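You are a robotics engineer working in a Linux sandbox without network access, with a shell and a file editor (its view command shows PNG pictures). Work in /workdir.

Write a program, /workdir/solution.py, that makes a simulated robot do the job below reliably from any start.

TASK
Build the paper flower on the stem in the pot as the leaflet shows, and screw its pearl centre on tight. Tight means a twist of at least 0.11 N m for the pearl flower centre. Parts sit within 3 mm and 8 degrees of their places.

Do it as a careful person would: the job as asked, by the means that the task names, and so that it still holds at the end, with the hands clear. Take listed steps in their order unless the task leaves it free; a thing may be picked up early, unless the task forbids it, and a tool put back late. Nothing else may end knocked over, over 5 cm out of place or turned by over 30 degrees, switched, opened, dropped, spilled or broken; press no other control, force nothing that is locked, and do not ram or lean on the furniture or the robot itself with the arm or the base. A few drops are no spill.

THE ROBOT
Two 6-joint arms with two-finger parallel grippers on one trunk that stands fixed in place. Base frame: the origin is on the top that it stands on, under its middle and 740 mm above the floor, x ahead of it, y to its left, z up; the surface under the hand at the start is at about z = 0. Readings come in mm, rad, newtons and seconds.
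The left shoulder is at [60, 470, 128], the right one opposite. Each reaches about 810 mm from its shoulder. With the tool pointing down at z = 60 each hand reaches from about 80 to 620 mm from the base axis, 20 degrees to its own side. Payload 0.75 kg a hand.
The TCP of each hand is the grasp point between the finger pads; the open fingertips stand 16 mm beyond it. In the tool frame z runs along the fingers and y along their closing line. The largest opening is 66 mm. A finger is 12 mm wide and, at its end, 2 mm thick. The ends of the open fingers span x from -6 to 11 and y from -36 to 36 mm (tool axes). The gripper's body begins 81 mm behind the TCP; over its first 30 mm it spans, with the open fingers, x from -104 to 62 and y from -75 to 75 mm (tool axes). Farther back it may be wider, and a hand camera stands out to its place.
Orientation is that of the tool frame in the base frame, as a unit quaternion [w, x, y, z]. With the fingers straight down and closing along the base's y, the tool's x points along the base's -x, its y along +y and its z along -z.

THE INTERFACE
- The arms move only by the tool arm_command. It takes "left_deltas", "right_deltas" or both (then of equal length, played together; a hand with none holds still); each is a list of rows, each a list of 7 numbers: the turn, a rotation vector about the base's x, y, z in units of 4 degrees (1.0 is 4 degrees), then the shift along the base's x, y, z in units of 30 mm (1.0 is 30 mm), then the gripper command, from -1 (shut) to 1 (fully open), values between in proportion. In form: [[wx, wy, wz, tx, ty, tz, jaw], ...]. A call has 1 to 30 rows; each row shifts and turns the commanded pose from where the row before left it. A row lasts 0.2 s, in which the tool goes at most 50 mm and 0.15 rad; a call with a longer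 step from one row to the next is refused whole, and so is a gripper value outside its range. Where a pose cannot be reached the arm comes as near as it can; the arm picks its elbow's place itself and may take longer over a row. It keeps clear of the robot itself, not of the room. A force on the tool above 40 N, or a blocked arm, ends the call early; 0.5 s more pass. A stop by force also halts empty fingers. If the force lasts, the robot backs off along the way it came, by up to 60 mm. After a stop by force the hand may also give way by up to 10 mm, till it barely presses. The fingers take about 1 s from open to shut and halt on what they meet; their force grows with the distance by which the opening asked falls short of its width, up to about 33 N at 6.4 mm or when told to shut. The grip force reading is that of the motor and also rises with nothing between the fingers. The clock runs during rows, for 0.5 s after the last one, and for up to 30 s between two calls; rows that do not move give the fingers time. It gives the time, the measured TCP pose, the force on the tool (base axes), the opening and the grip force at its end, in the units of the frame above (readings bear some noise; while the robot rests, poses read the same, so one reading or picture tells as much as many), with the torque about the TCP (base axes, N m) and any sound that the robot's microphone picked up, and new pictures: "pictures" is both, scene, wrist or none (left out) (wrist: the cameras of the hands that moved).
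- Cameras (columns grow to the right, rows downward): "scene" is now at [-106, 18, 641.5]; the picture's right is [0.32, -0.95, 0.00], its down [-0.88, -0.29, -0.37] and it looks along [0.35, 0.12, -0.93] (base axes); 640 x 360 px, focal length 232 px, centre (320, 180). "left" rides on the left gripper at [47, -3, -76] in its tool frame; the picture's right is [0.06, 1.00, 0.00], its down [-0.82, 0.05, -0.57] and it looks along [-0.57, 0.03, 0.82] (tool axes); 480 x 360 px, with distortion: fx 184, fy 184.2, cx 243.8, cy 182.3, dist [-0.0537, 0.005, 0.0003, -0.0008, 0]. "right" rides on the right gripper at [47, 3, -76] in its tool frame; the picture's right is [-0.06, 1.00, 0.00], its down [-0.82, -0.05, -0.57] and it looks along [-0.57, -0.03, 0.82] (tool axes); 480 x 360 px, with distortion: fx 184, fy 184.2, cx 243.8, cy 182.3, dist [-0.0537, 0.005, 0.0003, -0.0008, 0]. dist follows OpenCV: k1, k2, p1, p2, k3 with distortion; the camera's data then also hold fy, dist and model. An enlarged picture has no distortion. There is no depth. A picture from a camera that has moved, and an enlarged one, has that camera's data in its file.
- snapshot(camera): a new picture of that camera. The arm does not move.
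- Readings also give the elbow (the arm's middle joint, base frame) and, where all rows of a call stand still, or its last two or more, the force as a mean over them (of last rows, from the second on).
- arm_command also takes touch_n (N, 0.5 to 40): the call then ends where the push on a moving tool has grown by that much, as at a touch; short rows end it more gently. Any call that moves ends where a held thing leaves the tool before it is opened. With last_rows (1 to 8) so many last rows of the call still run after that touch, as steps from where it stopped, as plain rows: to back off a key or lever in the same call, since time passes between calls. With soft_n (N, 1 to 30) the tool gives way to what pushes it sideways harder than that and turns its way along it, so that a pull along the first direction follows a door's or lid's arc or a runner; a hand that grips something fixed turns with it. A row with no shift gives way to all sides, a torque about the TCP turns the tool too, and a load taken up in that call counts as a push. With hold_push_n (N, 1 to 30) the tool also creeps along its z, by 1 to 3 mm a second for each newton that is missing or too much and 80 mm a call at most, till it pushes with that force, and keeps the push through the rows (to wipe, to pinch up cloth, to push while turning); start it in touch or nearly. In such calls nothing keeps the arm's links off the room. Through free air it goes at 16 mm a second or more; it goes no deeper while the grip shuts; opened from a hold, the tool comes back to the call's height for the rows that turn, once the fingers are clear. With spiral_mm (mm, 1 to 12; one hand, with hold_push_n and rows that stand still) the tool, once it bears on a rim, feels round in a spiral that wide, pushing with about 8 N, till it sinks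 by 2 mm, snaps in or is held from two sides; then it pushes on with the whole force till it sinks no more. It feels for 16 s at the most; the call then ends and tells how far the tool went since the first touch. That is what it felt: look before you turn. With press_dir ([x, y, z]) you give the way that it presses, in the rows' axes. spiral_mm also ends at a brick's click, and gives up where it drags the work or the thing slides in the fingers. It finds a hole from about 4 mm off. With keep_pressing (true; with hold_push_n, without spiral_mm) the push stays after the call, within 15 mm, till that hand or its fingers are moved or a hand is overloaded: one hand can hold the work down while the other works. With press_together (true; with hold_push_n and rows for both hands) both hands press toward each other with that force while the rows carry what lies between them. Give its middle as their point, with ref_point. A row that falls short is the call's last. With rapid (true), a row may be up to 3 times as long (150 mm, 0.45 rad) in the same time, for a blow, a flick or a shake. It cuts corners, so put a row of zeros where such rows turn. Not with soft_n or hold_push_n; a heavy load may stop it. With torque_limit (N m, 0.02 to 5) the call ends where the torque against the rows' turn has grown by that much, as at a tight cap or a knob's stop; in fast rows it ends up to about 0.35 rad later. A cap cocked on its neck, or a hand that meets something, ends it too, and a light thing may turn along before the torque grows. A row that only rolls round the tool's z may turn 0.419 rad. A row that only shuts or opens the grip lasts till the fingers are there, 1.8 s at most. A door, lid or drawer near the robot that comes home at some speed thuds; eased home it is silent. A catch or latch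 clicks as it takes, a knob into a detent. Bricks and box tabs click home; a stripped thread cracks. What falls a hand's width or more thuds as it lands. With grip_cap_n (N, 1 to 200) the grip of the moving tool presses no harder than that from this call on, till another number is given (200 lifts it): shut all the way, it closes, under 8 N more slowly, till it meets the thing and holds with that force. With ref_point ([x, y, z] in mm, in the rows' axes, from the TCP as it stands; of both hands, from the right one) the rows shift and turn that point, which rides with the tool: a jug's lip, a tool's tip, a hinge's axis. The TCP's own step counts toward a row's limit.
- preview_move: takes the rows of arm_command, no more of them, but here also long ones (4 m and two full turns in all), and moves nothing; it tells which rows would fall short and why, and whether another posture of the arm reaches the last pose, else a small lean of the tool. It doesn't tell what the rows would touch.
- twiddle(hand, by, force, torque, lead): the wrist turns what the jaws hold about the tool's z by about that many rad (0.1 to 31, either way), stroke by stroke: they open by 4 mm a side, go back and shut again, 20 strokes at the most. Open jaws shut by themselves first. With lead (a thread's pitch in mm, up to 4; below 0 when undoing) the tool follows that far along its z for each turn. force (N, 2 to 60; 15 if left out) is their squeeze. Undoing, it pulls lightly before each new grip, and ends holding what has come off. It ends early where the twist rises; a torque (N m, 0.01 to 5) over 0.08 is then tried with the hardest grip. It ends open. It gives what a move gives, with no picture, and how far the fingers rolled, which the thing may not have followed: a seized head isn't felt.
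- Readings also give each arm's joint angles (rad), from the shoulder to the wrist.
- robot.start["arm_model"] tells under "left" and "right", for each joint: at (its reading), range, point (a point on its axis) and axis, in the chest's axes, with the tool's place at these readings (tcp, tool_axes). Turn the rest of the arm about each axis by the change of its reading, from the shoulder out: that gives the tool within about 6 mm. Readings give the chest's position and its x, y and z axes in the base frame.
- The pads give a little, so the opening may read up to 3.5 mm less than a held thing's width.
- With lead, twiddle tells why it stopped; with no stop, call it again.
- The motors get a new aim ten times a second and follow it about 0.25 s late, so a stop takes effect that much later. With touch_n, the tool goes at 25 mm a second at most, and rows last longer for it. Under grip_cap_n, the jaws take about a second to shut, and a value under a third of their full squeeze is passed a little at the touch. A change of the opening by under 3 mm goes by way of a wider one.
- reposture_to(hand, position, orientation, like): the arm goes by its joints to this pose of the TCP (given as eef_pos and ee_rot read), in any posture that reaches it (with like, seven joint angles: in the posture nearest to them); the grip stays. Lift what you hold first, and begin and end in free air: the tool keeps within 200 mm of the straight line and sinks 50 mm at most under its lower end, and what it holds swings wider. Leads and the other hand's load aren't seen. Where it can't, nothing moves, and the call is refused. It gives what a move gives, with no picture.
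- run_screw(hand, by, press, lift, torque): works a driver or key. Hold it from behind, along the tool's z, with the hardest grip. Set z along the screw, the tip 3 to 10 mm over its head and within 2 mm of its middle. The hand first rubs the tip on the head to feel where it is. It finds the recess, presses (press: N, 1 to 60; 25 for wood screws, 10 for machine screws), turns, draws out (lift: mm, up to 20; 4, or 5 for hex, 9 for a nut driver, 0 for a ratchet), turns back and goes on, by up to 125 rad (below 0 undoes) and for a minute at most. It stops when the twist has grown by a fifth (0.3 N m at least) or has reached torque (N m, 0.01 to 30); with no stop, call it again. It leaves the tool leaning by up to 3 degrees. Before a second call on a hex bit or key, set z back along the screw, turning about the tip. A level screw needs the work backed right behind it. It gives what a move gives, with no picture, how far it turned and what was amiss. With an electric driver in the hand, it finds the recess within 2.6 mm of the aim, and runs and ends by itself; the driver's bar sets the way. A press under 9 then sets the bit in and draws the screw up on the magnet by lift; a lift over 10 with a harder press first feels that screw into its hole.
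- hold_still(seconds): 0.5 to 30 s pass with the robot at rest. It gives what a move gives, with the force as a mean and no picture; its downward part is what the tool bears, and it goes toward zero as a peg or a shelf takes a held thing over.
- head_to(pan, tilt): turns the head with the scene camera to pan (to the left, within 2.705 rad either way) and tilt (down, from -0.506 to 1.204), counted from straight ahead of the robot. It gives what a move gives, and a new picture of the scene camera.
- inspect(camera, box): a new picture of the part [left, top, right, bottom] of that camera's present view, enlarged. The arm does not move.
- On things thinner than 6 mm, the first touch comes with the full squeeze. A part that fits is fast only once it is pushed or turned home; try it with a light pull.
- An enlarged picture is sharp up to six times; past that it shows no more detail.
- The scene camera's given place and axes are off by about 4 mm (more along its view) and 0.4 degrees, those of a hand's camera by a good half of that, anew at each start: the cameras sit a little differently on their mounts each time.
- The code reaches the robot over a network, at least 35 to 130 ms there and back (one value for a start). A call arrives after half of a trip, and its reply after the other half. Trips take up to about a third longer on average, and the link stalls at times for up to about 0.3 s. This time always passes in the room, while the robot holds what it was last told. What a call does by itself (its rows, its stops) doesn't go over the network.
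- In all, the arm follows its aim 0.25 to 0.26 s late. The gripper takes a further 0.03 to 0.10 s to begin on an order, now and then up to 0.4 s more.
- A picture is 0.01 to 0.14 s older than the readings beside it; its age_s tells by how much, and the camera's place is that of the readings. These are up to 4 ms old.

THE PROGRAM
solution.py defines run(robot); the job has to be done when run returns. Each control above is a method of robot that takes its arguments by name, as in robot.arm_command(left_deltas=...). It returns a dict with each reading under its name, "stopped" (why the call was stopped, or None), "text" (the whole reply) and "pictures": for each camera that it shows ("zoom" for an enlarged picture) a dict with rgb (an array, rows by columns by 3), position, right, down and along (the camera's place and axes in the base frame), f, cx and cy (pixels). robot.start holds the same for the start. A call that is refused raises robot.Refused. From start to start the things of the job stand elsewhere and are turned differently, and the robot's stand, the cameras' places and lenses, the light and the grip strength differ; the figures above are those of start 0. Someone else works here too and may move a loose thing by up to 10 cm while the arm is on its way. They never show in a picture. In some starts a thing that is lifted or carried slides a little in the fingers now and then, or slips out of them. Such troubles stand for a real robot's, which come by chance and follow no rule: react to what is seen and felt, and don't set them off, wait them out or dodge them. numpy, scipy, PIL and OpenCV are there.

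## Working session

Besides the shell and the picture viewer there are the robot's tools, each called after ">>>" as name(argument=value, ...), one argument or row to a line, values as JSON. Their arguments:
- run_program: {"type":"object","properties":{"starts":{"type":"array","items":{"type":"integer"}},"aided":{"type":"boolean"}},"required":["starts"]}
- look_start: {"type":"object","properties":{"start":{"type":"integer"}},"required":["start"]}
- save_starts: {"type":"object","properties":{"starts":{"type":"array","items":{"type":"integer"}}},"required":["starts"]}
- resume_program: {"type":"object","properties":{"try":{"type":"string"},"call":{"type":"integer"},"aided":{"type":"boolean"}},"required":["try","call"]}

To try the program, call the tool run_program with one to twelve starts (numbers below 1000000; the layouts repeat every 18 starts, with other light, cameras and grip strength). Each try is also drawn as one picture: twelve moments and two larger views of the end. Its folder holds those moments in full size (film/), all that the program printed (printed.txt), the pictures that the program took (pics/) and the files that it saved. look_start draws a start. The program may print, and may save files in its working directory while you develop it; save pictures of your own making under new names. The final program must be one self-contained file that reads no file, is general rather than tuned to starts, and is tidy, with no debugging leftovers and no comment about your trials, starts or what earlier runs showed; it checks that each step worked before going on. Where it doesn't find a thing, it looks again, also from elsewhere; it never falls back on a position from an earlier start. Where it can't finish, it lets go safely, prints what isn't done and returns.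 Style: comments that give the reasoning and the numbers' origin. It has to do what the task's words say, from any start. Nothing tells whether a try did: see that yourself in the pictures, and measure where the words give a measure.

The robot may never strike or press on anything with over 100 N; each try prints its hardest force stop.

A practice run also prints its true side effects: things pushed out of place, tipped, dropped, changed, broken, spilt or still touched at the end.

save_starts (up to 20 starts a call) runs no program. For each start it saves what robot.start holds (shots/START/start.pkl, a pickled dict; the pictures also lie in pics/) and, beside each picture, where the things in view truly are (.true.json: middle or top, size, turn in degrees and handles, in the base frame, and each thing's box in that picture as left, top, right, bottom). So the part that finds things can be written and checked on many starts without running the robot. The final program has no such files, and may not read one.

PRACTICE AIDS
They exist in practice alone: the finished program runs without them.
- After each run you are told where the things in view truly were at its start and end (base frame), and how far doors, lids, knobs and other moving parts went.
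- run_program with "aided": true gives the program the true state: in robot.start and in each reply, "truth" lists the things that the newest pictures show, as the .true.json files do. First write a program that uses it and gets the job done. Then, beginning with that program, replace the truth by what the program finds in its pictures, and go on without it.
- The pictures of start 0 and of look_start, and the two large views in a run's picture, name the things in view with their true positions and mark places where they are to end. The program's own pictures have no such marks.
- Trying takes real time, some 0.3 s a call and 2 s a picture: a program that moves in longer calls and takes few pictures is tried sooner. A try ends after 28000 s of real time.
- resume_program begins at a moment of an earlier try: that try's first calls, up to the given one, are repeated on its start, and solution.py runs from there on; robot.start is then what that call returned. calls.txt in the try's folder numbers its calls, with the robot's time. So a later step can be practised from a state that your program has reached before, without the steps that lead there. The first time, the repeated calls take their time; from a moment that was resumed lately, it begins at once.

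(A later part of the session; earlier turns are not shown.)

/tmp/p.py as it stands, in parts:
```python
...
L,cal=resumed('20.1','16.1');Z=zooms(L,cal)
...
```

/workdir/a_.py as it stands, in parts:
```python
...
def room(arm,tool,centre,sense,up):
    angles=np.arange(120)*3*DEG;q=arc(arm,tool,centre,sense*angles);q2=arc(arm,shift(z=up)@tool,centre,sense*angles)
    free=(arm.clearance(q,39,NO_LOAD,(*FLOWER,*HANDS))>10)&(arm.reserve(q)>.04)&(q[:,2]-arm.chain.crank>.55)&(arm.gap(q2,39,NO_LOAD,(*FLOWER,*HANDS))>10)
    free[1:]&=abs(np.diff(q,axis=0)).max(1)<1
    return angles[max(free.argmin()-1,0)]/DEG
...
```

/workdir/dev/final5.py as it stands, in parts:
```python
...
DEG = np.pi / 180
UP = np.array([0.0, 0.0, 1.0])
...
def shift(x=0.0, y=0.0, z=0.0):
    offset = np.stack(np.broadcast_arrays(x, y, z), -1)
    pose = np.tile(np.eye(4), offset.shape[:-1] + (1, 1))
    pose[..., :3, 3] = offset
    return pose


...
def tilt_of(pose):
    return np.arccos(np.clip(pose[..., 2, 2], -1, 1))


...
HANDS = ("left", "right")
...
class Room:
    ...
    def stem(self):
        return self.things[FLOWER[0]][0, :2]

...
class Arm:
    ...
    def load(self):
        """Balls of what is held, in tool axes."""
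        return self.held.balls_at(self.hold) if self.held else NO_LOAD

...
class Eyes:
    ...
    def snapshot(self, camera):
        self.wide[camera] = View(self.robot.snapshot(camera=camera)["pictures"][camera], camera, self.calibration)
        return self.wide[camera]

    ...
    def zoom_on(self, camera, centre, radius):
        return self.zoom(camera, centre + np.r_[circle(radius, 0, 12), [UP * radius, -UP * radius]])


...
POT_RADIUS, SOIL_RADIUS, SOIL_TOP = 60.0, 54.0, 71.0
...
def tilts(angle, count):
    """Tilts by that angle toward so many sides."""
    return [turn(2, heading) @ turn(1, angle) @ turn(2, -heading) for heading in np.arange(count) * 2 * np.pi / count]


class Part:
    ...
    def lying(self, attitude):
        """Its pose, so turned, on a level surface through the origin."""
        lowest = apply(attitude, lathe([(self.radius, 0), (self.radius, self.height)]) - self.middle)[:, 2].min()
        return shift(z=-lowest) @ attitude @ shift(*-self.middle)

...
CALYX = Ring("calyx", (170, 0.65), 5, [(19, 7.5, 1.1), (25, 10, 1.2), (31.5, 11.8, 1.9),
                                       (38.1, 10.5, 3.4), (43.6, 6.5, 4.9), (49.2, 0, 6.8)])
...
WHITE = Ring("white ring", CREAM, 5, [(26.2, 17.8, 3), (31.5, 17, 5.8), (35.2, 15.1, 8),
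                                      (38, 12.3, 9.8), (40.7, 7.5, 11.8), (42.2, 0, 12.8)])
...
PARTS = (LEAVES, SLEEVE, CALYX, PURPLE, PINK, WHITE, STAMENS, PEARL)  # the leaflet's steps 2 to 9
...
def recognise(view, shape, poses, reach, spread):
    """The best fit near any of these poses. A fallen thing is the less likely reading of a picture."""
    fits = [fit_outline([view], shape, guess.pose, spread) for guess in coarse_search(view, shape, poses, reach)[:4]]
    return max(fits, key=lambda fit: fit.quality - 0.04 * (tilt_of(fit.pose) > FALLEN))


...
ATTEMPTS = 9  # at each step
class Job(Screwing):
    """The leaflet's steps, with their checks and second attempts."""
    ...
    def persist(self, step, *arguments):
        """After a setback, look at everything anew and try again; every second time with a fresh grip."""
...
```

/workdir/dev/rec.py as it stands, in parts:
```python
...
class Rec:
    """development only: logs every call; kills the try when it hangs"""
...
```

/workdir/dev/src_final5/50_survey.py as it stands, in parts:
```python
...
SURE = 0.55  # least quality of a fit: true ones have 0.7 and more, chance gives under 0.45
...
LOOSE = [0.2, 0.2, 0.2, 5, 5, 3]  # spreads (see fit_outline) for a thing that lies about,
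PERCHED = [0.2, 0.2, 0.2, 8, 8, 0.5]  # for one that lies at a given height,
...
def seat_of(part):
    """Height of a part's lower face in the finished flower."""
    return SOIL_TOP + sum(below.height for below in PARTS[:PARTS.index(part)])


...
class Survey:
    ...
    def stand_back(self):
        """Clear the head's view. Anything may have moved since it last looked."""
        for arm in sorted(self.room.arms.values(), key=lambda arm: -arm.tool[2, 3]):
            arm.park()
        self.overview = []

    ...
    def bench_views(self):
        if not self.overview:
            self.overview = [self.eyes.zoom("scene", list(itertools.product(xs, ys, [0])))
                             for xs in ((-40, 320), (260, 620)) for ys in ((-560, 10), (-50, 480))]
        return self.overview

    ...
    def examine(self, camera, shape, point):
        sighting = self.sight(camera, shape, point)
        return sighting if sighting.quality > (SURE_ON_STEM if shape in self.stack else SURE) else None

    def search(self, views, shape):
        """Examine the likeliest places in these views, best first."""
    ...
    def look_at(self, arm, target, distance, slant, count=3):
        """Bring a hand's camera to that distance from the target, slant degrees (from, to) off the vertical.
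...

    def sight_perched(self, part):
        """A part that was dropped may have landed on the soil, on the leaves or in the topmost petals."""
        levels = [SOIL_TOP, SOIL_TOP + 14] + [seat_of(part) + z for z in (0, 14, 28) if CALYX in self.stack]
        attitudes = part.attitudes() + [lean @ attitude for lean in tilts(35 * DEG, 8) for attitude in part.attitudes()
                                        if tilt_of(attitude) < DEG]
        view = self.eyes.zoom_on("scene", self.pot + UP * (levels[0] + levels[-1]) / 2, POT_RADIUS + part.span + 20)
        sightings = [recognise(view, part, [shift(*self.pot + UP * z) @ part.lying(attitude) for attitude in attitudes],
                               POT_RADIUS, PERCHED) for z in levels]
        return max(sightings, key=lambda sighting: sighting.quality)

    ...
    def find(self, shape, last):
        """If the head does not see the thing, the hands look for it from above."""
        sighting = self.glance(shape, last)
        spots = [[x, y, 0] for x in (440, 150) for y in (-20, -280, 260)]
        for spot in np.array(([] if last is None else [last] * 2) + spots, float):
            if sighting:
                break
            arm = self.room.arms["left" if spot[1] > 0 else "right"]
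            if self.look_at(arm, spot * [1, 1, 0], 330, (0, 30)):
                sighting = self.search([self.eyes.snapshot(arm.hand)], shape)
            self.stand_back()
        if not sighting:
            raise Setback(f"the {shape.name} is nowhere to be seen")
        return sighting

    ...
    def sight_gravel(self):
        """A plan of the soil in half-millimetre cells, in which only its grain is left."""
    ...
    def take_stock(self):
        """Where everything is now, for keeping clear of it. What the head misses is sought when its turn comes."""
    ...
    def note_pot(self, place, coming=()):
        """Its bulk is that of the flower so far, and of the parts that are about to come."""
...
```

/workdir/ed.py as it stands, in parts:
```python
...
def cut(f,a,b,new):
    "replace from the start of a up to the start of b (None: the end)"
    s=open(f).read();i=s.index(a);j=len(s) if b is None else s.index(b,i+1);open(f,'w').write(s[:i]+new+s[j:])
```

View /workdir/m1.png

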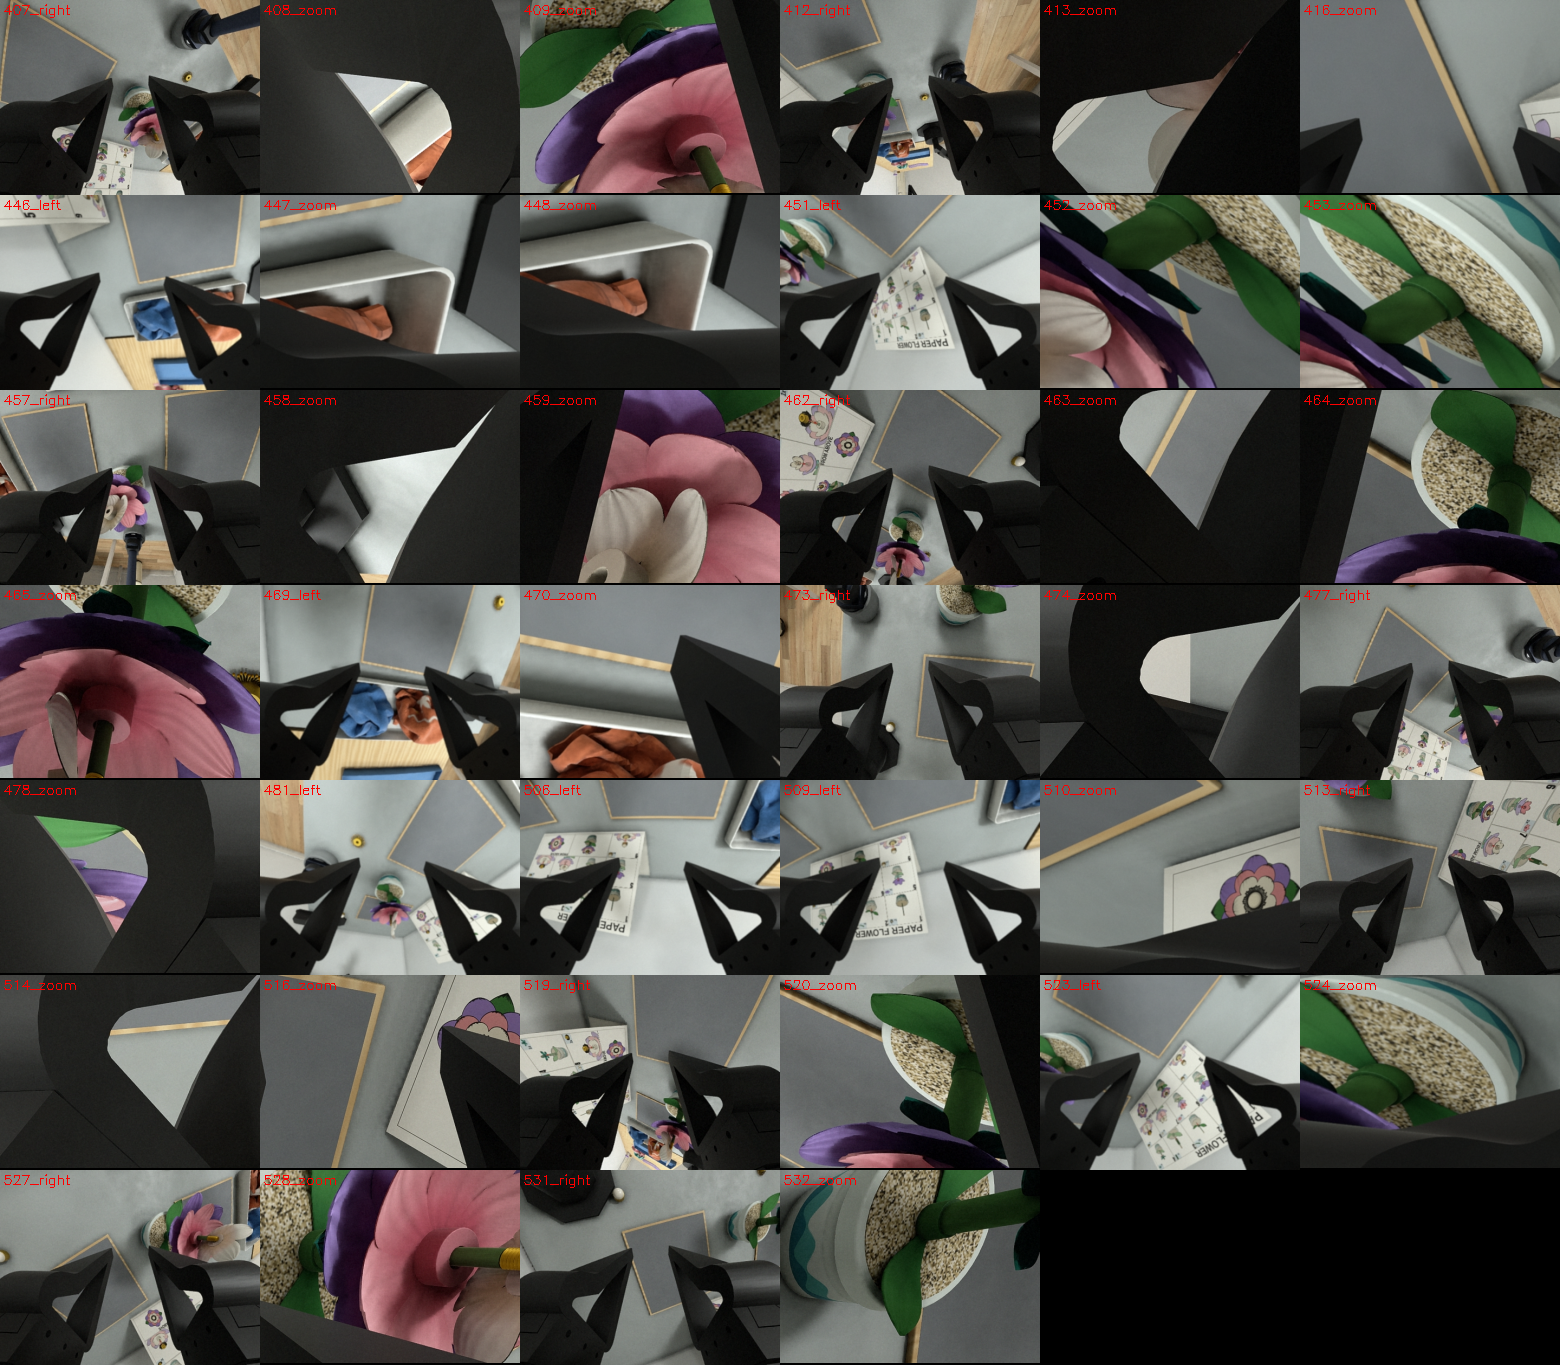

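```bash
cd /workdir && cat dev/rec.py dev/trace.py dev/res.py | cut -c1-260; sed -n 1,30p dev/probe91.py | cut -c1-220; sed -n 88,115p src/40_shapes.py; sed -n 205,345p src/40_shapes.py
```

```text
import pickle as _pk, threading as _th, time as _tm, os as _os, sys as _sys, faulthandler as _fh
class Rec:
    """development only: logs every call; kills the try when it hangs"""
    def __init__(s,robot,limit=900):
        s._r=robot; s.start=robot.start; s.Refused=robot.Refused; s.f=open('log.pkl','wb'); s.n=0; s.t0=_tm.time(); s.limit=limit
        s._log('start',{},robot.start)
    def _log(s,name,kw,r):
        _fh.dump_traceback_later(150,exit=True,file=_sys.__stderr__)
        if _tm.time()-s.t0>s.limit: print('WATCHDOG',flush=True); _os._exit(3)
        d={k:v for k,v in r.items() if k!='pictures'}; d['wall']=_tm.time()-s.t0
        d['pictures']={c:{a:b for a,b in p.items() if a!='rgb'} for c,p in r.get('pictures',{}).items()}
        _pk.dump((name,kw,d),s.f); s.f.flush(); s.last=r
    def __getattr__(s,name):
        fn=getattr(s._r,name)
        def w(**kw):
            r=fn(**kw); s.n+=1; s._log(name,kw,r); return r
        return w


# ---- development tracing ----
np.set_printoptions(precision=1,suppress=True,linewidth=200)
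_TF=open('trace.txt','w');_R=[None];_N=[0]
def tr(*a):
    r=_R[0];_TF.write(f"[{r.n} {r.last.get('clock',0):.0f}s] "+' '.join(str(x) for x in a)+'\n');_TF.flush()
def _nm(s): return getattr(s,'name',type(s).__name__)
def _ps(p): return f"{p[:3,3]} ax{p[:2,2]/DEG} tilt {tilt_of(p)/DEG:.1f} yaw {yaw_of(p)/DEG:.1f}"
def _draw(v,shape,pose):
    im=(255*(v.rgb/255)**.8)[...,::-1].astype(np.uint8).copy()
    for l in outline_of(shape,pose,v):
        for p in np.clip(v.project(apply(pose,l.points)),-999,1999): cv2.circle(im,tuple(int(x) for x in np.round(p*16)),16,(0,0,255),-1,cv2.LINE_AA,4)
    _N[0]+=1;f=f'o{_N[0]:03d}';cv2.imwrite(f+'.jpg',im);return f
_fit,_rec,_in=fit_outline,recognise,[0]
def fit_outline(views,shape,*a,**k):
    s=_fit(views,shape,*a,**k)
    if not _in[0]: tr('  fit',len(views),views[0].camera,_nm(shape),f'q{s.quality:.2f}',_ps(s.pose),_draw(views[0],shape,s.pose))
    return s
def recognise(view,shape,*a,**k):
    _in[0]=1;s=_rec(view,shape,*a,**k);_in[0]=0
    if _sys._getframe(2).f_code.co_name=='stroke' and s.quality>.35: return s
    tr('  rec',view.camera,_nm(shape),f'q{s.quality:.2f}',_ps(s.pose),_draw(view,shape,s.pose));return s
def _wrap(cls,name,post=None,pre=None):
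    f=getattr(cls,name,None)
    if f is None: return
    def w(self,*a,**k):
        if pre: pre(self,*a,**k)
        r=f(self,*a,**k)
        if post: tr(name,post(self,r,*a,**k))
        return r
    setattr(cls,name,w)
def _hs(h): return f"{h[:3,3]} lean {np.arctan2(h[0,2],-h[2,2])/DEG:.1f} side {h[1,2]/DEG:.1f} spin {np.arctan2(h[1,0],h[1,1])/DEG:.1f}"
_si=Setback.__init__
def _sinit(s,*a): _si(s,*a);tr('SETBACK',*a)
Setback.__init__=_sinit
_wrap(Arm,'settle',lambda s,r,p,t,*a:f"miss {apply(s.tool,p)-t}")
_wrap(Arm,'glide',lambda s,r,t,*a,**k:f"{s.hand} to {t[:3,3]} miss {(s.tool-t)[:3,3]} F{_R[0].last.get(s.hand+'_force')}")
_wrap(Arm,'set_opening',lambda s,r,o,*a,**k:f"{o} -> {s.width} {_R[0].last[s.hand+'_grip_force']}N")
_wrap(Job,'choose_grip',lambda s,g,p,*a,**k:f"{p.name} {g.arm.hand} {_hs(g.hold)}" if g else None)
_wrap(Job,'pick',None,lambda s,p,si,g:tr("choose_grip pick",p.name,g.arm.hand,_hs(g.hold)) if _sys._getframe(2).f_code.co_name=="set_aside" else 0)
_wrap(Job,'sight_petals',lambda s,r,arm:_hs(arm.hold))
_wrap(Job,'sight_held',lambda s,h,arm,*a,**k:f"q{h.quality:.2f} "+_hs(arm.hold)+f" o{_N[0]:03d}")
_NG=[]
def _ng(s,p,st): _NG.append(np.r_[apply(s.tool,p),-s.strain[1]*STIFFNESS[1]/s.rates(p,s.q)[1,2]])
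_wrap(Arm,'nudge',None,_ng)
_wrap(Arm,'feed',lambda s,r,p,t,*a,**k:f"{r} "+' '.join('%.1f,%.1f,%.0f/%.0f'%tuple(x-np.r_[t[:2],STEM_TOP,0]) for x in _NG+[np.r_[apply(s.tool,p),0]]),lambda *a,**k:_NG.clear())
class _Hub:
    def __init__(s,p,extra=[]): s.p=p;s.extra=extra
    def lines(s,eye): return [rim(s.p.radius,s.p.height-.6,40,0,0),rim(HOLE,s.p.height-.6,10,0,0),rim(HOLE,0,30,0,0)]+s.extra
_sh,_st=sight_hub,sight_tip
def sight_hub(v,p,pose):
    s=_sh(v,p,pose);_draw(v,_Hub(p),s.pose)
    if s.quality<.5: tr('  hub',f'q{s.quality:.2f} o{_N[0]:03d}')
    return s
def sight_tip(v,p,pose,th,foot):
    f=_st(v,p,pose,th,foot)
    if f is not None:
        _N[0]-=1;_draw(v,_Hub(p,[Line(apply(inverse(pose),f+circle(3.8,196.4,12)),0,0,0)]),pose);tr('  tip',f,'moved',f-foot,'hub-tip',pose[:3,3]-f-UP*STEM_TOP)
    return f
def save(job,tag):
    c,s=job.calibration,job.survey;ix=lambda p:p if isinstance(p,str) else PARTS.index(p)
    _pk.dump(dict(start={k:v for k,v in _R[0].start.items()},x=c.x,boards=c.boards,greys=c.greys,tips=c.fingertips,boxes=job.room.boxes,leaflet=job.room.leaflet,things={ix(p):v for p,v in job.room.things.items()},
      stack=len(s.stack),places={ix(p):v for p,v in s.places.items()},pot=s.pot,yaw=s.leaf_yaw,notes=job.offsets,unc=s.uncovered,arms=[(a.q,a.aim,a.opening,a.width) for a in job.arms],read=job.eyes.wide['scene'].read),open(f'state_{tag}.pkl','wb'))
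    tr('STATE',tag,'call',_R[0].n)
def restore(robot,f):
    d=_pk.load(open(f,'rb'));robot.start=d['start'];job=Job(robot);c,s=job.calibration,job.survey;th=PARTS+(POT,)
    c.x,c.boards,c.greys,c.fingertips,job.room.boxes,job.room.leaflet,s.pot,s.leaf_yaw,job.offsets=[d[k] for k in'x boards greys tips boxes leaflet pot yaw notes'.split()]
    job.room.things.update({th[i]:v for i,v in d['things'].items() if not isinstance(i,str) and i>=0});s.places.update({th[i]:v for i,v in d['places'].items()});s.stack+=PARTS[:d['stack']]
    for a,v in zip(job.arms,d['arms']): a.q,a.aim,a.opening,a.width=v;a.aim_weight=20
    job.eyes.wide['scene'].read=d['read'];s.uncovered=d.get('unc') or (s.leaf_yaw,s.sight_gravel());s.note_pot(s.pot);s.handled={p for p in PARTS if p not in job.room.things};return job
_tri=triangulate
class _Ci:
    def __init__(s,r): s.r=r
    def lines(s,eye): return [rim(s.r,0,20,0,0)]
def triangulate(vs,c,r,reach):
    s=_tri(vs,c,r,reach);tr('  tri',r,f'q{s.quality:.2f}',s.pose[:3,3],*[_draw(v,_Ci(r),s.pose) for v in vs]);return s
_sp=sight_pearl
def sight_pearl(v,pose,*a,**k):
    _in[0]=1;s=_sp(v,pose,*a,**k);_in[0]=0;tr('  pearl',f'q{s.quality:.2f}',_ps(s.pose),'moved',(s.pose-pose)[:3,3],_draw(v,PEARL,s.pose));return s
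def T(job,tag,cam='scene'):
    job.eyes.zoom_on(cam,job.survey.pot+UP*195,40)
    tr('TRUTH',tag,'; '.join(f"{t['name'].split()[0]} {t['centre'][:2] if t['name'][:2] in('we','pe') else ''} z{t['foot_top_z'][0]} y{t['yaw']:.0f} t{t['tilt']}" for t in _R[0].last['truth'] if t['name'].split()[0] in('pearl','yellow','weighted','small','pink
def txt(r): return [l for l in r['text'].split('\n') if not l.startswith(('left','chest','head','right','clock'))]

_TW=[];_CP=[]
_pt=Survey.pot_turn
def _ptw(s,b,g):
    v=_pt(s,b,g);t={t['name'].split()[0]:t.get('yaw') for t in _LT};arm=[a for a in s.room.arms.values() if a.held is PEARL and PEARL in s.stack]
    if not arm: tr('  pot_turn',round(v/DEG,1),'guess',round(g/DEG,1));return v
    arm=arm[0];_CP.append((arm.tool@arm.hold)[:3,3])
    _TW.append('%.0f'%(100*arm.roll_torque)+('<%d>'%round(v/DEG) if v else '')+('r%d'%((t['pearl']-t['weighted'])%360) if 'pearl' in t and 'weighted' in t and (v or arm.roll_torque>.1) else ''))
    return v
Survey.pot_turn=_ptw
def _pre(s,wr,*a,**k): arm=wr.grip.arm;_TW.clear();_CP[:]=[(arm.tool@arm.hold)[:3,3]]
def _post(s,r,wr,path,w):
    c=np.array(_CP)-_CP[0];f=wr.frictions;arm=wr.grip.arm;r='%.2f/%.0f'%(r.twist,r.follow/DEG)
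    return f"{arm.hand} p{w.press} {r} tot {_tot[0]:.0f} lo{c.min(0)} hi{c.max(0)} fr {np.median(f):.3f}/{np.std(f):.3f} w{arm.width} "+' '.join(_TW[-12:])
_wrap(Job,'drive_to_stop',_post,_pre)
_tot=[0]
def _sp2(s,arm,an,w): _tot[0]+=an/DEG
_wrap(Job,'stroke_path',None,_sp2)
_wrap(Job,'fit_wrench',lambda s,p,r,*a:f"{r[0].arm.hand} {_hs(r[0].hold)} swing {r[2]/DEG:.0f}")
def _truth(): return '; '.join(f"{t['name'].split()[0][:4]}{t['centre'][:2] if t['name'][:2] in('we','pe') else ''} z{t['foot_top_z'][0]:.0f} y{t['yaw']:.0f} t{t['tilt']}" for t in _LT if t['name'].split()[0] in('pearl','weighted','small','pink','large'))
_LT=[];_zm=Eyes.zoom
def _zoom(s,*a): v=_zm(s,*a);_LT[:]=_R[0].last.get('truth',[]);return v
Eyes.zoom=_zoom
_wrap(Job,'turn_back',lambda s,r,*a:_truth())
_wrap(Job,'screw_on',lambda s,r,*a:(s.eyes.zoom_on('scene',s.survey.pot+UP*150,120),_truth())[1])
_wrap(Job,'grasp',lambda s,r,p,po,g:_hs(g.arm.hold)+f' w{g.arm.width}')
_po=Job.persist
def _pers(s,step,*a):
    if step.__name__=='put_on': save(s,len(s.survey.stack))
    return _po(s,step,*a)
Job.persist=_pers
_wrap(Job,'screw_on',None,lambda s:save(s,8))
_wrap(Job,'misturn',lambda s,r,p,*a:f'{p.name} {r/DEG:.1f}')
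_run=run
def run(robot):
    robot=_R[0]=Rec(robot,2500);job=restore(robot,STATE)
    job.survey.take_stock()
    for part in PARTS[min(len(job.survey.stack),7):UPTO]: job.persist(job.put_on,part)
def run(robot):
    def show(tag,l):
        t=robot.inspect(camera='scene',box=[230,120,400,240])['truth']
        print(tag,l['right_eef_pos'],l['right_force'],l['right_wrist_torque'],l['right_joint angles'],l['right_gripper_width'],[(x['name'][:9],x['centre'][2],x['yaw'],x['tilt']) for x in t if 'board' not in x['name'] and
    show('start',robot.start);robot.snapshot(camera='right')
    show('still',robot.hold_still(seconds=1))
    show('zero',robot.arm_command(right_deltas=[[0,0,0,0,0,0,-1]]*2))
        return [rim(HOLE, z, 32, None, 0.1, -sense), rim(self.radius, z, 48, None, 0.1, sense)]


class Ring(Part):
    """A hub with leaves or petals. edge: points (outward, sideways, up) along one side of a petal, to its tip."""

    def __init__(self, name, colour, fold, edge):
        super().__init__(name, colour, edge[-1][0])
        self.fold, self.cell = fold, 1.0 + self.span / 80
        spline, shares = CubicSpline(np.linspace(0, 1, len(edge)), edge), np.linspace(0.05, 0.92, 48 // fold)
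        spokes = turn(2, np.arange(fold) * 2 * np.pi / fold)
        self.petals = [apply(spokes, np.r_[spline(shares - lead), spline(shares + lead) * [1, -1, 1]]).reshape(-1, 3)
                       for lead in (0, 0.01)]
        outward, width, up = max(edge, key=lambda point: point[1])
        blades = apply(spokes, [[outward, 0, up / 2], [self.span - 0.8 * width, 0, up / 2]]).reshape(-1, 3)
        self.balls = np.r_[[[0, 0, 4, 14]], np.c_[blades, np.full(2 * fold, width)]]

    def breadth(self, hold):
        return 2 * (self.span if hold[2, 2] > 0.5 else self.radius)  # upside down, its petals cover the hub

    def lines(self, eye):
        points, ahead = self.petals if eye[2] > 0 else self.petals[::-1]
        return self.end_face(eye) + [Line(points, ahead, self.colour, 1.0)]  # petals differ by a millimetre or two

    def attitudes(self):
        return [lean @ turn(2, yaw) for lean in [np.eye(4), turn(0, np.pi)] + tilts(16 * DEG, 6)
                for yaw in np.arange(0, 360 / self.fold, 10) * DEG]

                silhouette(Thread().corners, eye, 20, BRASS, 0.4)]


POT = Pot()
LEAVES = Ring("leaf pair", (114, 0.6), 2, [(21.9, 9.5, 1.1), (35.5, 16.8, 2.4), (47.7, 21.4, 6.2),
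                                           (61.4, 20.8, 11.7), (74.7, 11.8, 17.2), (83.5, 0, 22.3)])
SLEEVE = Sleeve("sleeve", GREEN, 16.0)
CALYX = Ring("calyx", (170, 0.65), 5, [(19, 7.5, 1.1), (25, 10, 1.2), (31.5, 11.8, 1.9),
                                       (38.1, 10.5, 3.4), (43.6, 6.5, 4.9), (49.2, 0, 6.8)])
PURPLE = Ring("purple ring", (-97, 0.4), 6, [(46, 25.5, 11.4), (51.2, 25.1, 15.1), (59.4, 21.9, 19.7),
                                             (67.3, 15, 24.3), (71.6, 6.7, 26.8), (72.7, 0, 28.2)])
PINK = Ring("pink ring", (-5, 0.45), 6, [(37.5, 20.5, 8.1), (43.4, 19.6, 11.5), (48.2, 17.2, 14.3),
                                         (51.8, 13.8, 16.6), (55.4, 8.8, 18.9), (57.9, 0, 20.8)])
WHITE = Ring("white ring", CREAM, 5, [(26.2, 17.8, 3), (31.5, 17, 5.8), (35.2, 15.1, 8),
                                      (38, 12.3, 9.8), (40.7, 7.5, 11.8), (42.2, 0, 12.8)])
STAMENS = Ring("stamen ring", (44, 0.75), 12, [(21.2, 5.7, 3.3), (21.8, 2.9, 3.3), (22, 0, 3.3)])
STAMENS.fold = 360  # those twelve arcs make a plain circle
PEARL = Pearl("pearl", CREAM, 14.0)
PARTS = (LEAVES, SLEEVE, CALYX, PURPLE, PINK, WHITE, STAMENS, PEARL)  # the leaflet's steps 2 to 9


def upright(part, pose):
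    """The same pose without the tilt that a part on the stem cannot have; its upper face is what was seen best."""
    return shift(*apply(pose, UP * part.height) - UP * part.height) @ turn(2, yaw_of(pose))


def outline_of(shape, pose, view):
    return [line for line in shape.lines(apply(inverse(pose), view.eye)) if len(line.points)]


def outward(pixels, ahead):
    return unit(ahead - pixels)[:, ::-1] * [-1, 1]


def coarse_search(view, shape, poses, reach):
    """Slide each of these poses up to reach across a level plan of the view. Best first."""
    centre, cell = apply(poses[0], shape.middle), shape.cell

    def on_plan(pose, points):
        return (view.on_level(view.project(apply(pose, points)), centre[2]) - centre)[:, :2] / cell

    outlines = [[(line.colour, on_plan(pose, line.points), on_plan(pose, line.ahead))
                 for line in outline_of(shape, pose, view)] for pose in poses]
    size = int(max(abs(points).max() for outline in outlines for _, points, _ in outline)) + 4
    slack = int(reach / cell)
    steps = np.arange(-size - slack, size + slack + 1) * cell
    pixels = view.project(centre + np.stack(np.meshgrid(steps, steps, 0, indexing="ij"), -1)[:, :, 0])
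    plans = {colour: blur(sample(view.layer(colour), np.clip(pixels, 0, view.size - 1)), 0.8)
             for outline in outlines for colour, _, _ in outline}
    found = []
    for pose, outline in zip(poses, outlines):
        stencils = {colour: np.zeros((2 * size + 1,) * 2, np.float32) for colour, _, _ in outline}
        for colour, points, ahead in outline:
            for side in (-1, 1):  # a plan is a picture's mirror image, so outward() points inward here
                cells = np.round(points + 1.5 * side * outward(points, ahead)).astype(int) + size
                np.add.at(stencils[colour], tuple(cells.T), side * (0.6 if colour is None else 1))
        scores = sum(cv2.matchTemplate(plans[colour], stencil, cv2.TM_CCORR) for colour, stencil in stencils.items())
        _, score, _, (j, i) = cv2.minMaxLoc(scores)
        count = sum(len(points) for _, points, _ in outline)
        step = cell * (view.eye - apply(pose, shape.middle))[2] / (view.eye - centre)[2]
        found.append(Sighting(shift((i - slack) * step, (j - slack) * step) @ pose, score / count, view))
    return sorted(found, key=lambda sighting: -sighting.quality)


def find_edges(view, line, pose, offset, reach):
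    """For each point of a line, the strongest edge across it: pixels, normals, and which were found."""
    pixels, ahead = (view.project(apply(pose, points)) + offset for points in line[:2])
    normals, layer = outward(pixels, ahead), view.layer(line.colour)
    profiles = sample(layer, pixels[:, None] + normals[:, None] * np.arange(-reach - 1, reach + 2.0)[:, None])
    nearness = 1 - 0.5 * np.linspace(-1, 1, 2 * reach + 1) ** 2
    drops = profiles[:, :-2] - profiles[:, 2:]
    places, heights = peaks((norm(drops, axis=2) if line.colour == ANY else drops) * nearness)
    edges = pixels + normals * (places - reach)[:, None]
    hidden = (sample(view.black, pixels - 4 * normals) > 0.5) | ~view.inside(pixels, reach + 2)
    return edges, normals, (heights > (0.035 if line.colour in (None, ANY) else 0.15)) & ~hidden, hidden


def fit_outline(views, shape, pose, spread, reaches=(2.5, 1.2, 0.6)):
    """Refine a pose by the edges in some views. spread: how far it may have to turn about, and shift along,
    the base's axes. The quality is the share of the unhidden outline that lies on an edge."""
    pivot = shift(*apply(pose, shape.middle))
    scales = [view.scale(pivot[:3, 3]) for view in views]
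    # Each further view may lie a little aside of the first, since the calibration is not perfect.
    aside = [1e-3] + [4 if view.camera != views[0].camera else 0.05 for view in views[1:]]
    spread = np.r_[spread, np.repeat(np.multiply(aside, scales), 2)]
    x = np.zeros(len(spread))

    def posed(x):
        return pivot @ motion(x[:6]) @ inverse(pivot) @ pose

    def misses(x):
        now = posed(x)
        return np.concatenate([((view.project(apply(now, points)) + offset - edges) * normals).sum(1)
                               for view, offset, (points, edges, normals) in zip(views, x[6:].reshape(-1, 2), matches)])

    for reach in reaches:
        matches, shown, total = [], 0, 0
        for view, scale, offset in zip(views, scales, x[6:].reshape(-1, 2)):
            pieces = []
            for line in outline_of(shape, posed(x), view):
                span = int(max(reach, 2.5 * line.spread) * scale) + 2
                edges, normals, found, hidden = find_edges(view, line, posed(x), offset, span)
                sigma = norm([line.spread * scale, (reach - reaches[-1]) * scale / 4, 0.3])
                pieces.append([line.points[found], edges[found], normals[found] / sigma])
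                shown, total = shown + (~hidden).sum(), total + len(hidden)
            matches.append([np.concatenate(column) for column in zip(*pieces)])
        x, _ = robust_fit(misses, x, spread, 4)
    return Sighting(posed(x), (abs(misses(x)) < 2).sum() / max(shown, 0.4 * total), views[0])


def recognise(view, shape, poses, reach, spread):
    """The best fit near any of these poses. A fallen thing is the less likely reading of a picture."""
    fits = [fit_outline([view], shape, guess.pose, spread) for guess in coarse_search(view, shape, poses, reach)[:4]]
    return max(fits, key=lambda fit: fit.quality - 0.04 * (tilt_of(fit.pose) > FALLEN))


def blobs(views, shape, grid, allowed, count):
    """Points of a level grid round which the views show a patch of the shape's colour and size."""
    width = 0.65 * shape.span / norm(grid[1, 0] - grid[0, 0])
    plan = np.zeros(grid.shape[:2], np.float32)
    for view in views:
        pixels = view.project(grid)
        shown = view.inside(pixels, 1) & (sample(cv2.dilate(view.black, disc(1)), pixels) == 0)
        values = np.where(shown, sample(view.layer(shape.colour), pixels), 99)
        ground = cv2.morphologyEx(values, cv2.MORPH_OPEN, disc(2 * width))
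        plan = np.maximum(plan, np.clip(values - ground, 0, 1) * shown * allowed)
    response = blur(plan, width) - blur(plan, 2 * width)
    for _ in range(count):
        _, height, _, (j, i) = cv2.minMaxLoc(response)
        if height > 0.04:
            yield grid[i, j]
        response[norm(grid - grid[i, j], axis=-1) < 1.2 * shape.span + 10] = 0
```

```bash
cd /workdir && cat > e_.py <<'EOF'
from ed import *
f='src/50_survey.py'
cut(f,"    def sight_perched(self, part):","        spots = [[x, y, 0] for x in (440, 150)",'''    def dropped(self, shape):
        return shape in self.handled and shape not in self.stack

    def sight_perched(self, camera, part, least=SURE):
        """A part that was dropped may have landed on the soil, on the leaves or in the topmost petals,
        and it may lean on the stem. None if no fit has the least quality."""
        levels = [SOIL_TOP, SOIL_TOP + 14] + [seat_of(part) + z for z in (0, 14, 28) if CALYX in self.stack]
        leans = tilts(35 * DEG, 8) + tilts(55 * DEG, 12) * (camera in HANDS)
        attitudes = part.attitudes() + [lean @ attitude for lean in leans for attitude in part.attitudes()
                                        if tilt_of(attitude) < DEG]
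        view = self.eyes.zoom_on(camera, self.pot + UP * (levels[0] + levels[-1]) / 2, POT_RADIUS + part.span + 20)
        sightings = [recognise(view, part, [shift(*self.pot + UP * z) @ part.lying(attitude) for attitude in attitudes],
                               POT_RADIUS, LOOSE if camera in HANDS else PERCHED) for z in levels]
        best = max(sightings, key=lambda sighting: sighting.quality)
        return best if best.quality > least else None

    def glance(self, shape, last):
        """The head looks where the thing last was, then all over the bench, and on the flower."""
        sighting = last is not None and self.examine("scene", shape, last) or self.search(self.bench_views(), shape)
        if self.dropped(shape):
            return self.sight_perched("scene", shape, sighting.quality if sighting else SURE) or sighting
        return sighting

    def find(self, shape, last):
        """If the head does not see the thing, the hands look for it: on the flower, then all over the bench."""
        sighting = self.glance(shape, last)
        for arm in 2 * self.dropped(shape) * list(self.room.arms.values()):
            if not sighting and self.look_at(arm, self.pot + UP * seat_of(shape), 260, (15, 45)):
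                sighting = self.sight_perched(arm.hand, shape)
                self.stand_back()
''')
EOF
./py e_.py; cat > dev/perch.py <<'EOF'
def _all(job):
    job.eyes.snapshot('scene')
    return '; '.join(f"{t['name'].split()[0][:4]}{t['name'].split()[1][:2]}{t['centre']} y{t.get('yaw')} t{t.get('tilt')}" for t in _R[0].last.get('truth',[]) if 'shirt' not in t['name'] and 'board' not in t['name'] and 'leaflet' not in t['name'])
def run(robot):
    now=robot.start;st=_pk.load(open('/workdir/shots/102/start.pkl','rb'))
    st.update({k:v for k,v in now.items() if k.startswith(('left','right'))});robot.start=st
    robot=_R[0]=Rec(robot,900);job=Job(robot);s=job.survey
    job.persist(s.calibrate)
    s.stack+=PARTS[:5];s.handled=set(PARTS[:6]);s.pot=np.array([266.,9,0]);s.leaf_yaw=144*DEG;s.uncovered=(s.leaf_yaw,s.sight_gravel());s.note_pot(s.pot)
    s.places[WHITE]=np.array([105.,-133,6])
    print(_all(job))
    s.take_stock()
    global ATTEMPTS;ATTEMPTS=3
    try: job.persist(job.put_on,WHITE)
    except Setback as e: print('gave up',e)
    print(_all(job))
EOF
./b.sh perch
```

```text
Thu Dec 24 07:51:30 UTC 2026
```

>>> save_starts(
  starts=[102],
)

```text
shots/102: start.pkl, pics/000_scene.true.json, pics/000_right.true.json, pics/000_left.true.json
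```

>>> resume_program(
  try="076_start102",
  call=343,
  aided=true,
)

```text
start 102: the program crashed; ended at 677 s after 113 calls; force stops 0; side effects: none; picture: runs/078_start102/film.png
truly, at the start (base frame, mm): weighted flower pot middle [266.0, 9.0, 99.0], turned -91.0 degrees; green paper leaf pair middle [416.0, -126.0, 18.0], turned 27.0 degrees; green stem sleeve middle [274.0, 352.0, 29.0], turned -162.0 degrees; teal paper calyx middle [391.0, -366.0, 12.0], turned 32.0 degrees; large purple petal ring middle [366.0, 170.0, 21.0], turned -92.0 degrees; pink petal ring middle [111.0, 240.0, 12.0], turned 166.0 degrees; small white petal ring middle [105.0, -133.0, 7.0], turned 119.0 degrees; yellow stamen ring middle [90.0, 130.0, 6.0], turned -158.0 degrees; pearl flower centre middle [125.0, -364.0, 12.0], turned 15.0 degrees; leaf board middle [350.0, -244.0, 3.0], turned -87.0 degrees; petal board middle [352.0, 260.0, 3.0], turned -92.0 degrees; flower leaflet middle [625.0, -2.0, 133.0], turned -91.0 degrees; orange t-shirt middle [297.0, 537.0, 40.0], its own corners (two of the hem, then the upper outer ends) [[378.0, 556.0, 11.0], [298.0, 570.0, 6.0], [224.0, 604.0, 6.0], [329.0, 459.0, 11.0]], the middle of its top edge [217.0, 499.0, 16.0], 19% lying open
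truly, at the end (base frame, mm): weighted flower pot middle [266.0, 9.0, 99.0], turned -91.0 degrees; green paper leaf pair middle [266.0, 9.0, 82.0], turned 144.0 degrees; green stem sleeve middle [266.0, 9.0, 104.0], turned 29.0 degrees; teal paper calyx middle [261.0, 10.0, 133.0], turned 167.0 degrees; large purple petal ring middle [266.0, 9.0, 154.0], turned 54.0 degrees; pink petal ring middle [267.0, 9.0, 162.0], turned 84.0 degrees; small white petal ring middle [276.0, 13.0, 196.0], turned -78.0 degrees; yellow stamen ring middle [90.0, 130.0, 6.0], turned -158.0 degrees; pearl flower centre middle [125.0, -364.0, 12.0], turned 15.0 degrees; leaf board middle [350.0, -244.0, 3.0], turned -87.0 degrees; orange t-shirt middle [297.0, 537.0, 40.0], its own corners (two of the hem, then the upper outer ends) [[378.0, 556.0, 11.0], [298.0, 570.0, 6.0], [224.0, 604.0, 6.0], [329.0, 459.0, 11.0]], the middle of its top edge [217.0, 499.0, 16.0], 19% lying open; t-shirt tray middle [383.0, 543.0, 23.0], turned -90.0 degrees; blue t-shirt middle [467.0, 549.0, 34.0], its own corners (two of the hem, then the upper outer ends) [[514.0, 572.0, 6.0], [501.0, 512.0, 5.0], [480.0, 470.0, 5.0], [436.0, 579.0, 5.0]], the middle of its top edge [480.0, 493.0, 33.0], 19% lying open; petal board middle [352.0, 260.0, 3.0], turned -92.0 degrees
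weigfl[266.0, 9.0, 99.0] y-91.0 t0; greepa[266.0, 9.0, 82.0] y144.0 t0; largpu[266.0, 9.0, 154.0] y54.0 t0; pinkpe[267.0, 9.0, 162.0] y84.0 t0; smalwh[276.0, 13.0, 196.0] y-78.0 t76; yellst[90.0, 130.0, 6.0] y-158.0 t0; pearfl[125.0, -364.0, 12.0] y15.0 t0
Timeout (0:02:30)!
Thread 0x00007f0f746b3780 (most recent call first):
  File "solution.py", line 212 in sample
  File "solution.py", line 1158 in coarse_search
  File "solution.py", line 1223 in recognise
  File "solution.py", line 2311 in recognise
  File "solution.py", line 1501 in sight_perched
  File "solution.py", line 1518 in find
  File "solution.py", line 1533 in find_part
  File "solution.py", line 1920 in fetch
  File "solution.py", line 2208 in put_on
  File "solution.py", line 2246 in persist
  File "solution.py", line 2404 in _pers
  File "solution.py", line 2422 in run
  File "<frozen runpy>", line 88 in _run_code
  File "<frozen runpy>", line 203 in _run_module_as_main
```

```bash
cd /workdir && cat dev/src_final5/*.py > solution.py; tail -22 runs/078_start102/trace.txt | cut -c1-170; grep -n "def layer" -B2 -A16 src/10_geom.py; grep -n "def on_level" -A8 src/10_geom.py; grep -n "^def sample" -A8 src/*.py; cat dev/offline.py | head -40 | cut -c1-200; ./py - <<'EOF'
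import pickle
f=open('runs/078_start102/log.pkl','rb');L=[]
try:
    while 1: L.append(pickle.load(f))
except Exception: pass
print([(n,round(d['wall'])) for n,k,d in L[-30:]])
EOF
```

```text
[102 0s]   rec scene white ring q0.40 [224.6  19.9 170.8] ax[33.  -2.6] tilt 35.3 yaw 35.8 o023
[102 0s]   rec scene white ring q0.38 [216.4  14.  184.6] ax[31.2  2.2] tilt 33.0 yaw 28.2 o024
[102 0s]   rec scene white ring q0.41 [254.2  38.2 199. ] ax[34.1  2.1] tilt 36.6 yaw 75.3 o025
[104 0s]   rec left white ring q0.00 [308.5  78.9  77.9] ax[ -0.  -32.9] tilt 35.0 yaw 60.0 o026
[104 0s]   rec left white ring q0.00 [317.5  78.8  91.9] ax[ -0.  -32.9] tilt 35.0 yaw 60.0 o027
[104 0s]   rec left white ring q0.00 [330.   74.2 167.3] ax[-15.8   0. ] tilt 16.0 yaw 40.0 o028
[104 0s]   rec left white ring q0.00 [330.2  69.7 184.9] ax[-23.2  23.2] tilt 35.0 yaw 40.0 o029
[104 0s]   rec left white ring q0.00 [329.1  74.2 195.3] ax[-7.9 13.7] tilt 16.0 yaw 30.0 o030
[107 0s]   rec right white ring q0.00 [227.3 -41.2  77.9] ax[32.9  0. ] tilt 35.0 yaw 30.0 o031
[107 0s]   rec right white ring q0.00 [328.6 -43.3  88.3] ax[ 7.9 13.7] tilt 16.0 yaw 0.0 o032
[107 0s]   rec right white ring q0.00 [319.1 -17.4 167.3] ax[ 7.9 13.7] tilt 16.0 yaw 10.0 o033
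[107 0s]   rec right white ring q0.00 [317.3  17.2 184.9] ax[23.2 23.2] tilt 35.0 yaw 10.0 o034
[107 0s]   rec right white ring q0.00 [319.6  55.5 198.9] ax[23.2 23.2] tilt 35.0 yaw 10.0 o035
[110 0s]   rec left white ring q0.00 [331.7  72.7  77.9] ax[-23.2  23.2] tilt 35.0 yaw 60.0 o036
[110 0s]   rec left white ring q0.00 [327.6  69.7  88.3] ax[-7.9 13.7] tilt 16.0 yaw 60.0 o037
[110 0s]   rec left white ring q0.00 [318.8  74.6 170.9] ax[-32.9   0. ] tilt 35.0 yaw 70.0 o038
[110 0s]   rec left white ring q0.00 [312.9  78.2 187.8] ax[-23.5 -40.6] tilt 55.0 yaw 20.0 o039
[110 0s]   rec left white ring q0.00 [319.6  73.8 201.8] ax[-46.9   0. ] tilt 55.0 yaw 20.0 o040
[113 0s]   rec right white ring q0.00 [328.5  70.9  77.9] ax[ 0.  32.9] tilt 35.0 yaw 70.0 o041
[113 0s]   rec right white ring q0.00 [246.8 -41.6  91.9] ax[-23.2  23.2] tilt 35.0 yaw 40.0 o042
[113 0s]   rec right white ring q0.00 [224.8 -32.9 170.9] ax[32.9  0. ] tilt 35.0 yaw 10.0 o043
[113 0s]   rec right white ring q0.00 [232.5 -36.3 184.9] ax[32.9  0. ] tilt 35.0 yaw 10.0 o044
src/20_calib.py:27:def sample(image, pixels):
src/20_calib.py-28-    """Bilinear samples of an image; zero outside it."""
src/20_calib.py-29-    flat = np.nan_to_num(pixels.reshape(-1, 2), nan=-9).astype(np.float32)
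src/20_calib.py-30-    rows = -(-len(flat) // 1024) + 1  # cv2.remap takes no very long rows
src/20_calib.py-31-    values = cv2.remap(image, np.resize(flat, (rows, 1024, 2)), None, cv2.INTER_LINEAR)
src/20_calib.py-32-    return values.reshape(rows * 1024, -1)[:len(flat)].reshape(pixels.shape[:-1] + image.shape[2:])
src/20_calib.py-33-
src/20_calib.py-34-
src/20_calib.py-35-def blur(image, sigma):
from lib import *
class FakeEyes:
    """serves saved scene zooms: the one that shows the points largest"""
    def __init__(s,V): s.V=[v for v in V if v.camera=='scene'];s.n=0
    def zoom(s,cam,pts):
        pts=np.array(pts,float);s.n+=1
        ok=[v for v in s.V if v.inside(v.project(pts),-25).mean()>.7]
        return max(ok,key=lambda v:v.f[0]) if ok else max(s.V,key=lambda v:v.inside(v.project(pts),-5).mean())
    def zoom_on(s,cam,c,r): return s.zoom(cam,c+circle(r*.5,0,8))
if __name__=='__main__':
 for n in sys.argv[1:]:
  L,cal,index=loadrun(n);T=truth(L)
  cal=Calibration(L[0][2]);v=views(L,cal,'scene')[1];cal.find_boards(v);cal.add(v);V=views(L,cal)
  room=Room();room.boxes=np.r_[WALLS,NEIGHBOUR+[0,cal.board_poses()[0][1,3],0]];E=FakeEyes(V);S=Survey(E,cal,room);S.overview=V[1:5];t0=time.time()
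  E.zoom,z=(lambda *a:V[0]),E.zoom;S.find_leaflet();E.zoom=z;c=T['flower leaflet'];P=shift(*c['centre'][:2])@turn(2,(c['yaw']+90)*DEG)@shift(-98)@LEAFLET_STAND
  print(n,'leaflet',(room.leaflet-P)[:2,3].round(),rotvec(room.leaflet@inverse(P))[2].round(2),end=' ')
  S.find_pot();print('pot',(S.pot-T['weighted flower pot']['centre'])[:2].round(),end=' | ')
  for name,p in NAMES.items():
    E.n=0;s=S.search(S.overview,p)
    if not s: print(p.name,'NOT FOUND',end=' | ');continue
    S.note_part(p,s.pose);print(p.name[:4],E.n,f"{s.quality:.2f} d{norm((S.places[p]-T[name]['centre'])[:2]):.0f} t{tilt_of(s.pose)/DEG:.0f}/{T[name]['tilt']}",end=' | ')
  print(round(time.time()-t0),'s',flush=True)
[('inspect', 77), ('inspect', 78), ('inspect', 78), ('inspect', 79), ('inspect', 80), ('inspect', 80), ('inspect', 80), ('inspect', 81), ('inspect', 83), ('inspect', 83), ('inspect', 84), ('inspect', 85), ('inspect', 89), ('inspect', 90), ('inspect', 90), ('inspect', 93), ('inspect', 93), ('inspect', 94), ('inspect', 95), ('arm_command', 99), ('inspect', 100), ('arm_command', 106), ('arm_command', 107), ('inspect', 107), ('arm_command', 139), ('arm_command', 140), ('inspect', 140), ('arm_command', 149), ('arm_command', 150), ('inspect', 150)]
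```

```bash
cd /workdir && R=runs/078_start102; ./py mont.py m1.png 4 360 $R/o025.jpg $R/o030.jpg $R/o035.jpg $R/o044.jpg; grep -n "^class View" -A75 src/20_calib.py; grep -n "def zoom(" -A22 src/30_motion.py
```

```text
55:class View:
56-    """A picture with its lens. Its pose follows the calibration as that improves."""
57-
58-    def __init__(self, picture, camera, calibration):
59-        self.camera, self.calibration = camera, calibration
60-        self.rgb = np.asarray(picture["rgb"], np.float32)
61-        self.size = np.array(self.rgb.shape[1::-1])
62-        self.f = np.array([picture["f"], picture.get("fy", picture["f"])])
63-        self.centre = np.array([picture["cx"], picture["cy"]]) - 0.5  # pixel middles are whole numbers here
64-        self.dist = np.array(picture.get("dist", np.zeros(5)), float)
65-        self.read = read_pose(picture)
66-        self.layers = {}
67-        if camera in HANDS:
68-            self.q = calibration.chains[camera].solve(self.read @ inverse(calibration.mounts[camera]))
69-        self.pose = calibration.camera_poses([self])[0]
70-
71-    @property
72-    def eye(self):
73-        return self.pose[:3, 3]
74-
75-    def to_pixels(self, local):
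76-        """Pixels of points given in the camera's own axes."""
77-        xy = np.clip(local[..., :2] / np.maximum(local[..., 2:], 1.0), -3, 3)
78-        if self.dist.any():
79-            k1, k2, p1, p2, _ = self.dist
80-            r2 = (xy ** 2).sum(-1, keepdims=True)
81-            xy = xy * (1 + k1 * r2 + k2 * r2 ** 2 + 2 * xy @ [[p2], [p1]]) + r2 * [p2, p1]
82-        return xy * self.f + self.centre
83-
84-    def project(self, points, pose=None):
85-        return self.to_pixels(apply(inverse(self.pose if pose is None else pose), points))
86-
87-    def rays(self, pixels):
88-        xy = (np.asarray(pixels, float) - self.centre) / self.f
89-        xy = cv2.undistortPoints(xy.reshape(-1, 1, 2), np.eye(3), self.dist).reshape(xy.shape)
90-        return unit(xy @ self.pose[:3, :2].T + self.pose[:3, 2])
91-
92-    def on_level(self, pixels, z):
93-        rays = self.rays(pixels)
94-        return self.eye + rays * (z - self.eye[2]) / np.minimum(rays[..., 2:], -1e-3)
95-
96-    def scale(self, point):
97-        """Pixels per millimetre at that point."""
98-        return self.f[0] / max((point - self.eye) @ self.pose[:3, 2], 30.0)
99-
100-    def inside(self, pixels, margin=0):
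101-        return ((pixels >= margin) & (pixels <= self.size - 1 - margin)).all(-1)
102-
103-    @cached_property
104-    def chroma(self):
105-        """Colour as a complex number: its angle is the hue, its size the saturation."""
106-        rgb = blur(self.rgb, 0.8)
107-        level = rgb.mean(2) + 12
108-        fading = np.minimum(130 / level, 1)[..., None]  # a cast shows less in the highlights
109-        red, green, blue = np.moveaxis(rgb / self.calibration.grey(self.camera) ** fading, -1, 0)
110-        return (red - (green + blue) / 2 + 0.866j * (green - blue)) / level
111-
112-    @cached_property
113-    def black(self):
114-        """Where the robot's own black parts may be."""
115-        return ((blur(self.rgb.max(2), 0.8) < 55) & (abs(self.chroma) < 0.25)).astype(np.float32)
116-
117-    def layer(self, colour):
118-        """From 0 to 1, how much each pixel has of a colour (hue, saturation); for None, its brightness."""
119-        if colour not in self.layers:
120-            if colour == ANY:
121-                layer = blur(np.log(self.rgb + 25), 1.2)
122-            elif colour is None:
123-                layer = 1.5 * np.log(self.rgb.mean(2) + 20)
124-            else:
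125-                along = self.chroma * np.exp(-1j * colour[0] * DEG) / colour[1]
126-                layer = np.clip(1.6 * (along.real - 1.5 * abs(along.imag)) - 0.45, 0, 1)
127-                if colour[1] <= 0.1:  # nearly white: the tint tells it in the shade, the brightness in the light
128-                    layer = 0.6 * layer + self.layer(None)
129-            self.layers[colour] = blur(layer, 0.9)
130-        return self.layers[colour]
392:    def zoom(self, camera, points):
393-        """An enlarged picture that holds these points."""
394-        wide = self.wide[camera]
395-        if camera == "scene":
396-            pose = self.calibration.camera_poses([wide])[0]
397-        else:
398-            pose = self.room.arms[camera].tool @ self.calibration.mount(camera)
399-        pixels = np.clip(wide.project(points, pose), 0, wide.size)
400-        size = wide.size * np.clip((np.ptp(pixels, axis=0) / wide.size).max(), 1 / 6, 0.95)  # sharp up to six times
401-        corner = np.clip((pixels.min(0) + pixels.max(0) - size) / 2, 0, wide.size - size)
402-        box = np.round(np.r_[corner, corner + size]).astype(int).tolist()
403-        return View(self.robot.inspect(camera=camera, box=box)["pictures"]["zoom"], camera, self.calibration)
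404-
405-    def zoom_on(self, camera, centre, radius):
406-        return self.zoom(camera, centre + np.r_[circle(radius, 0, 12), [UP * radius, -UP * radius]])
```

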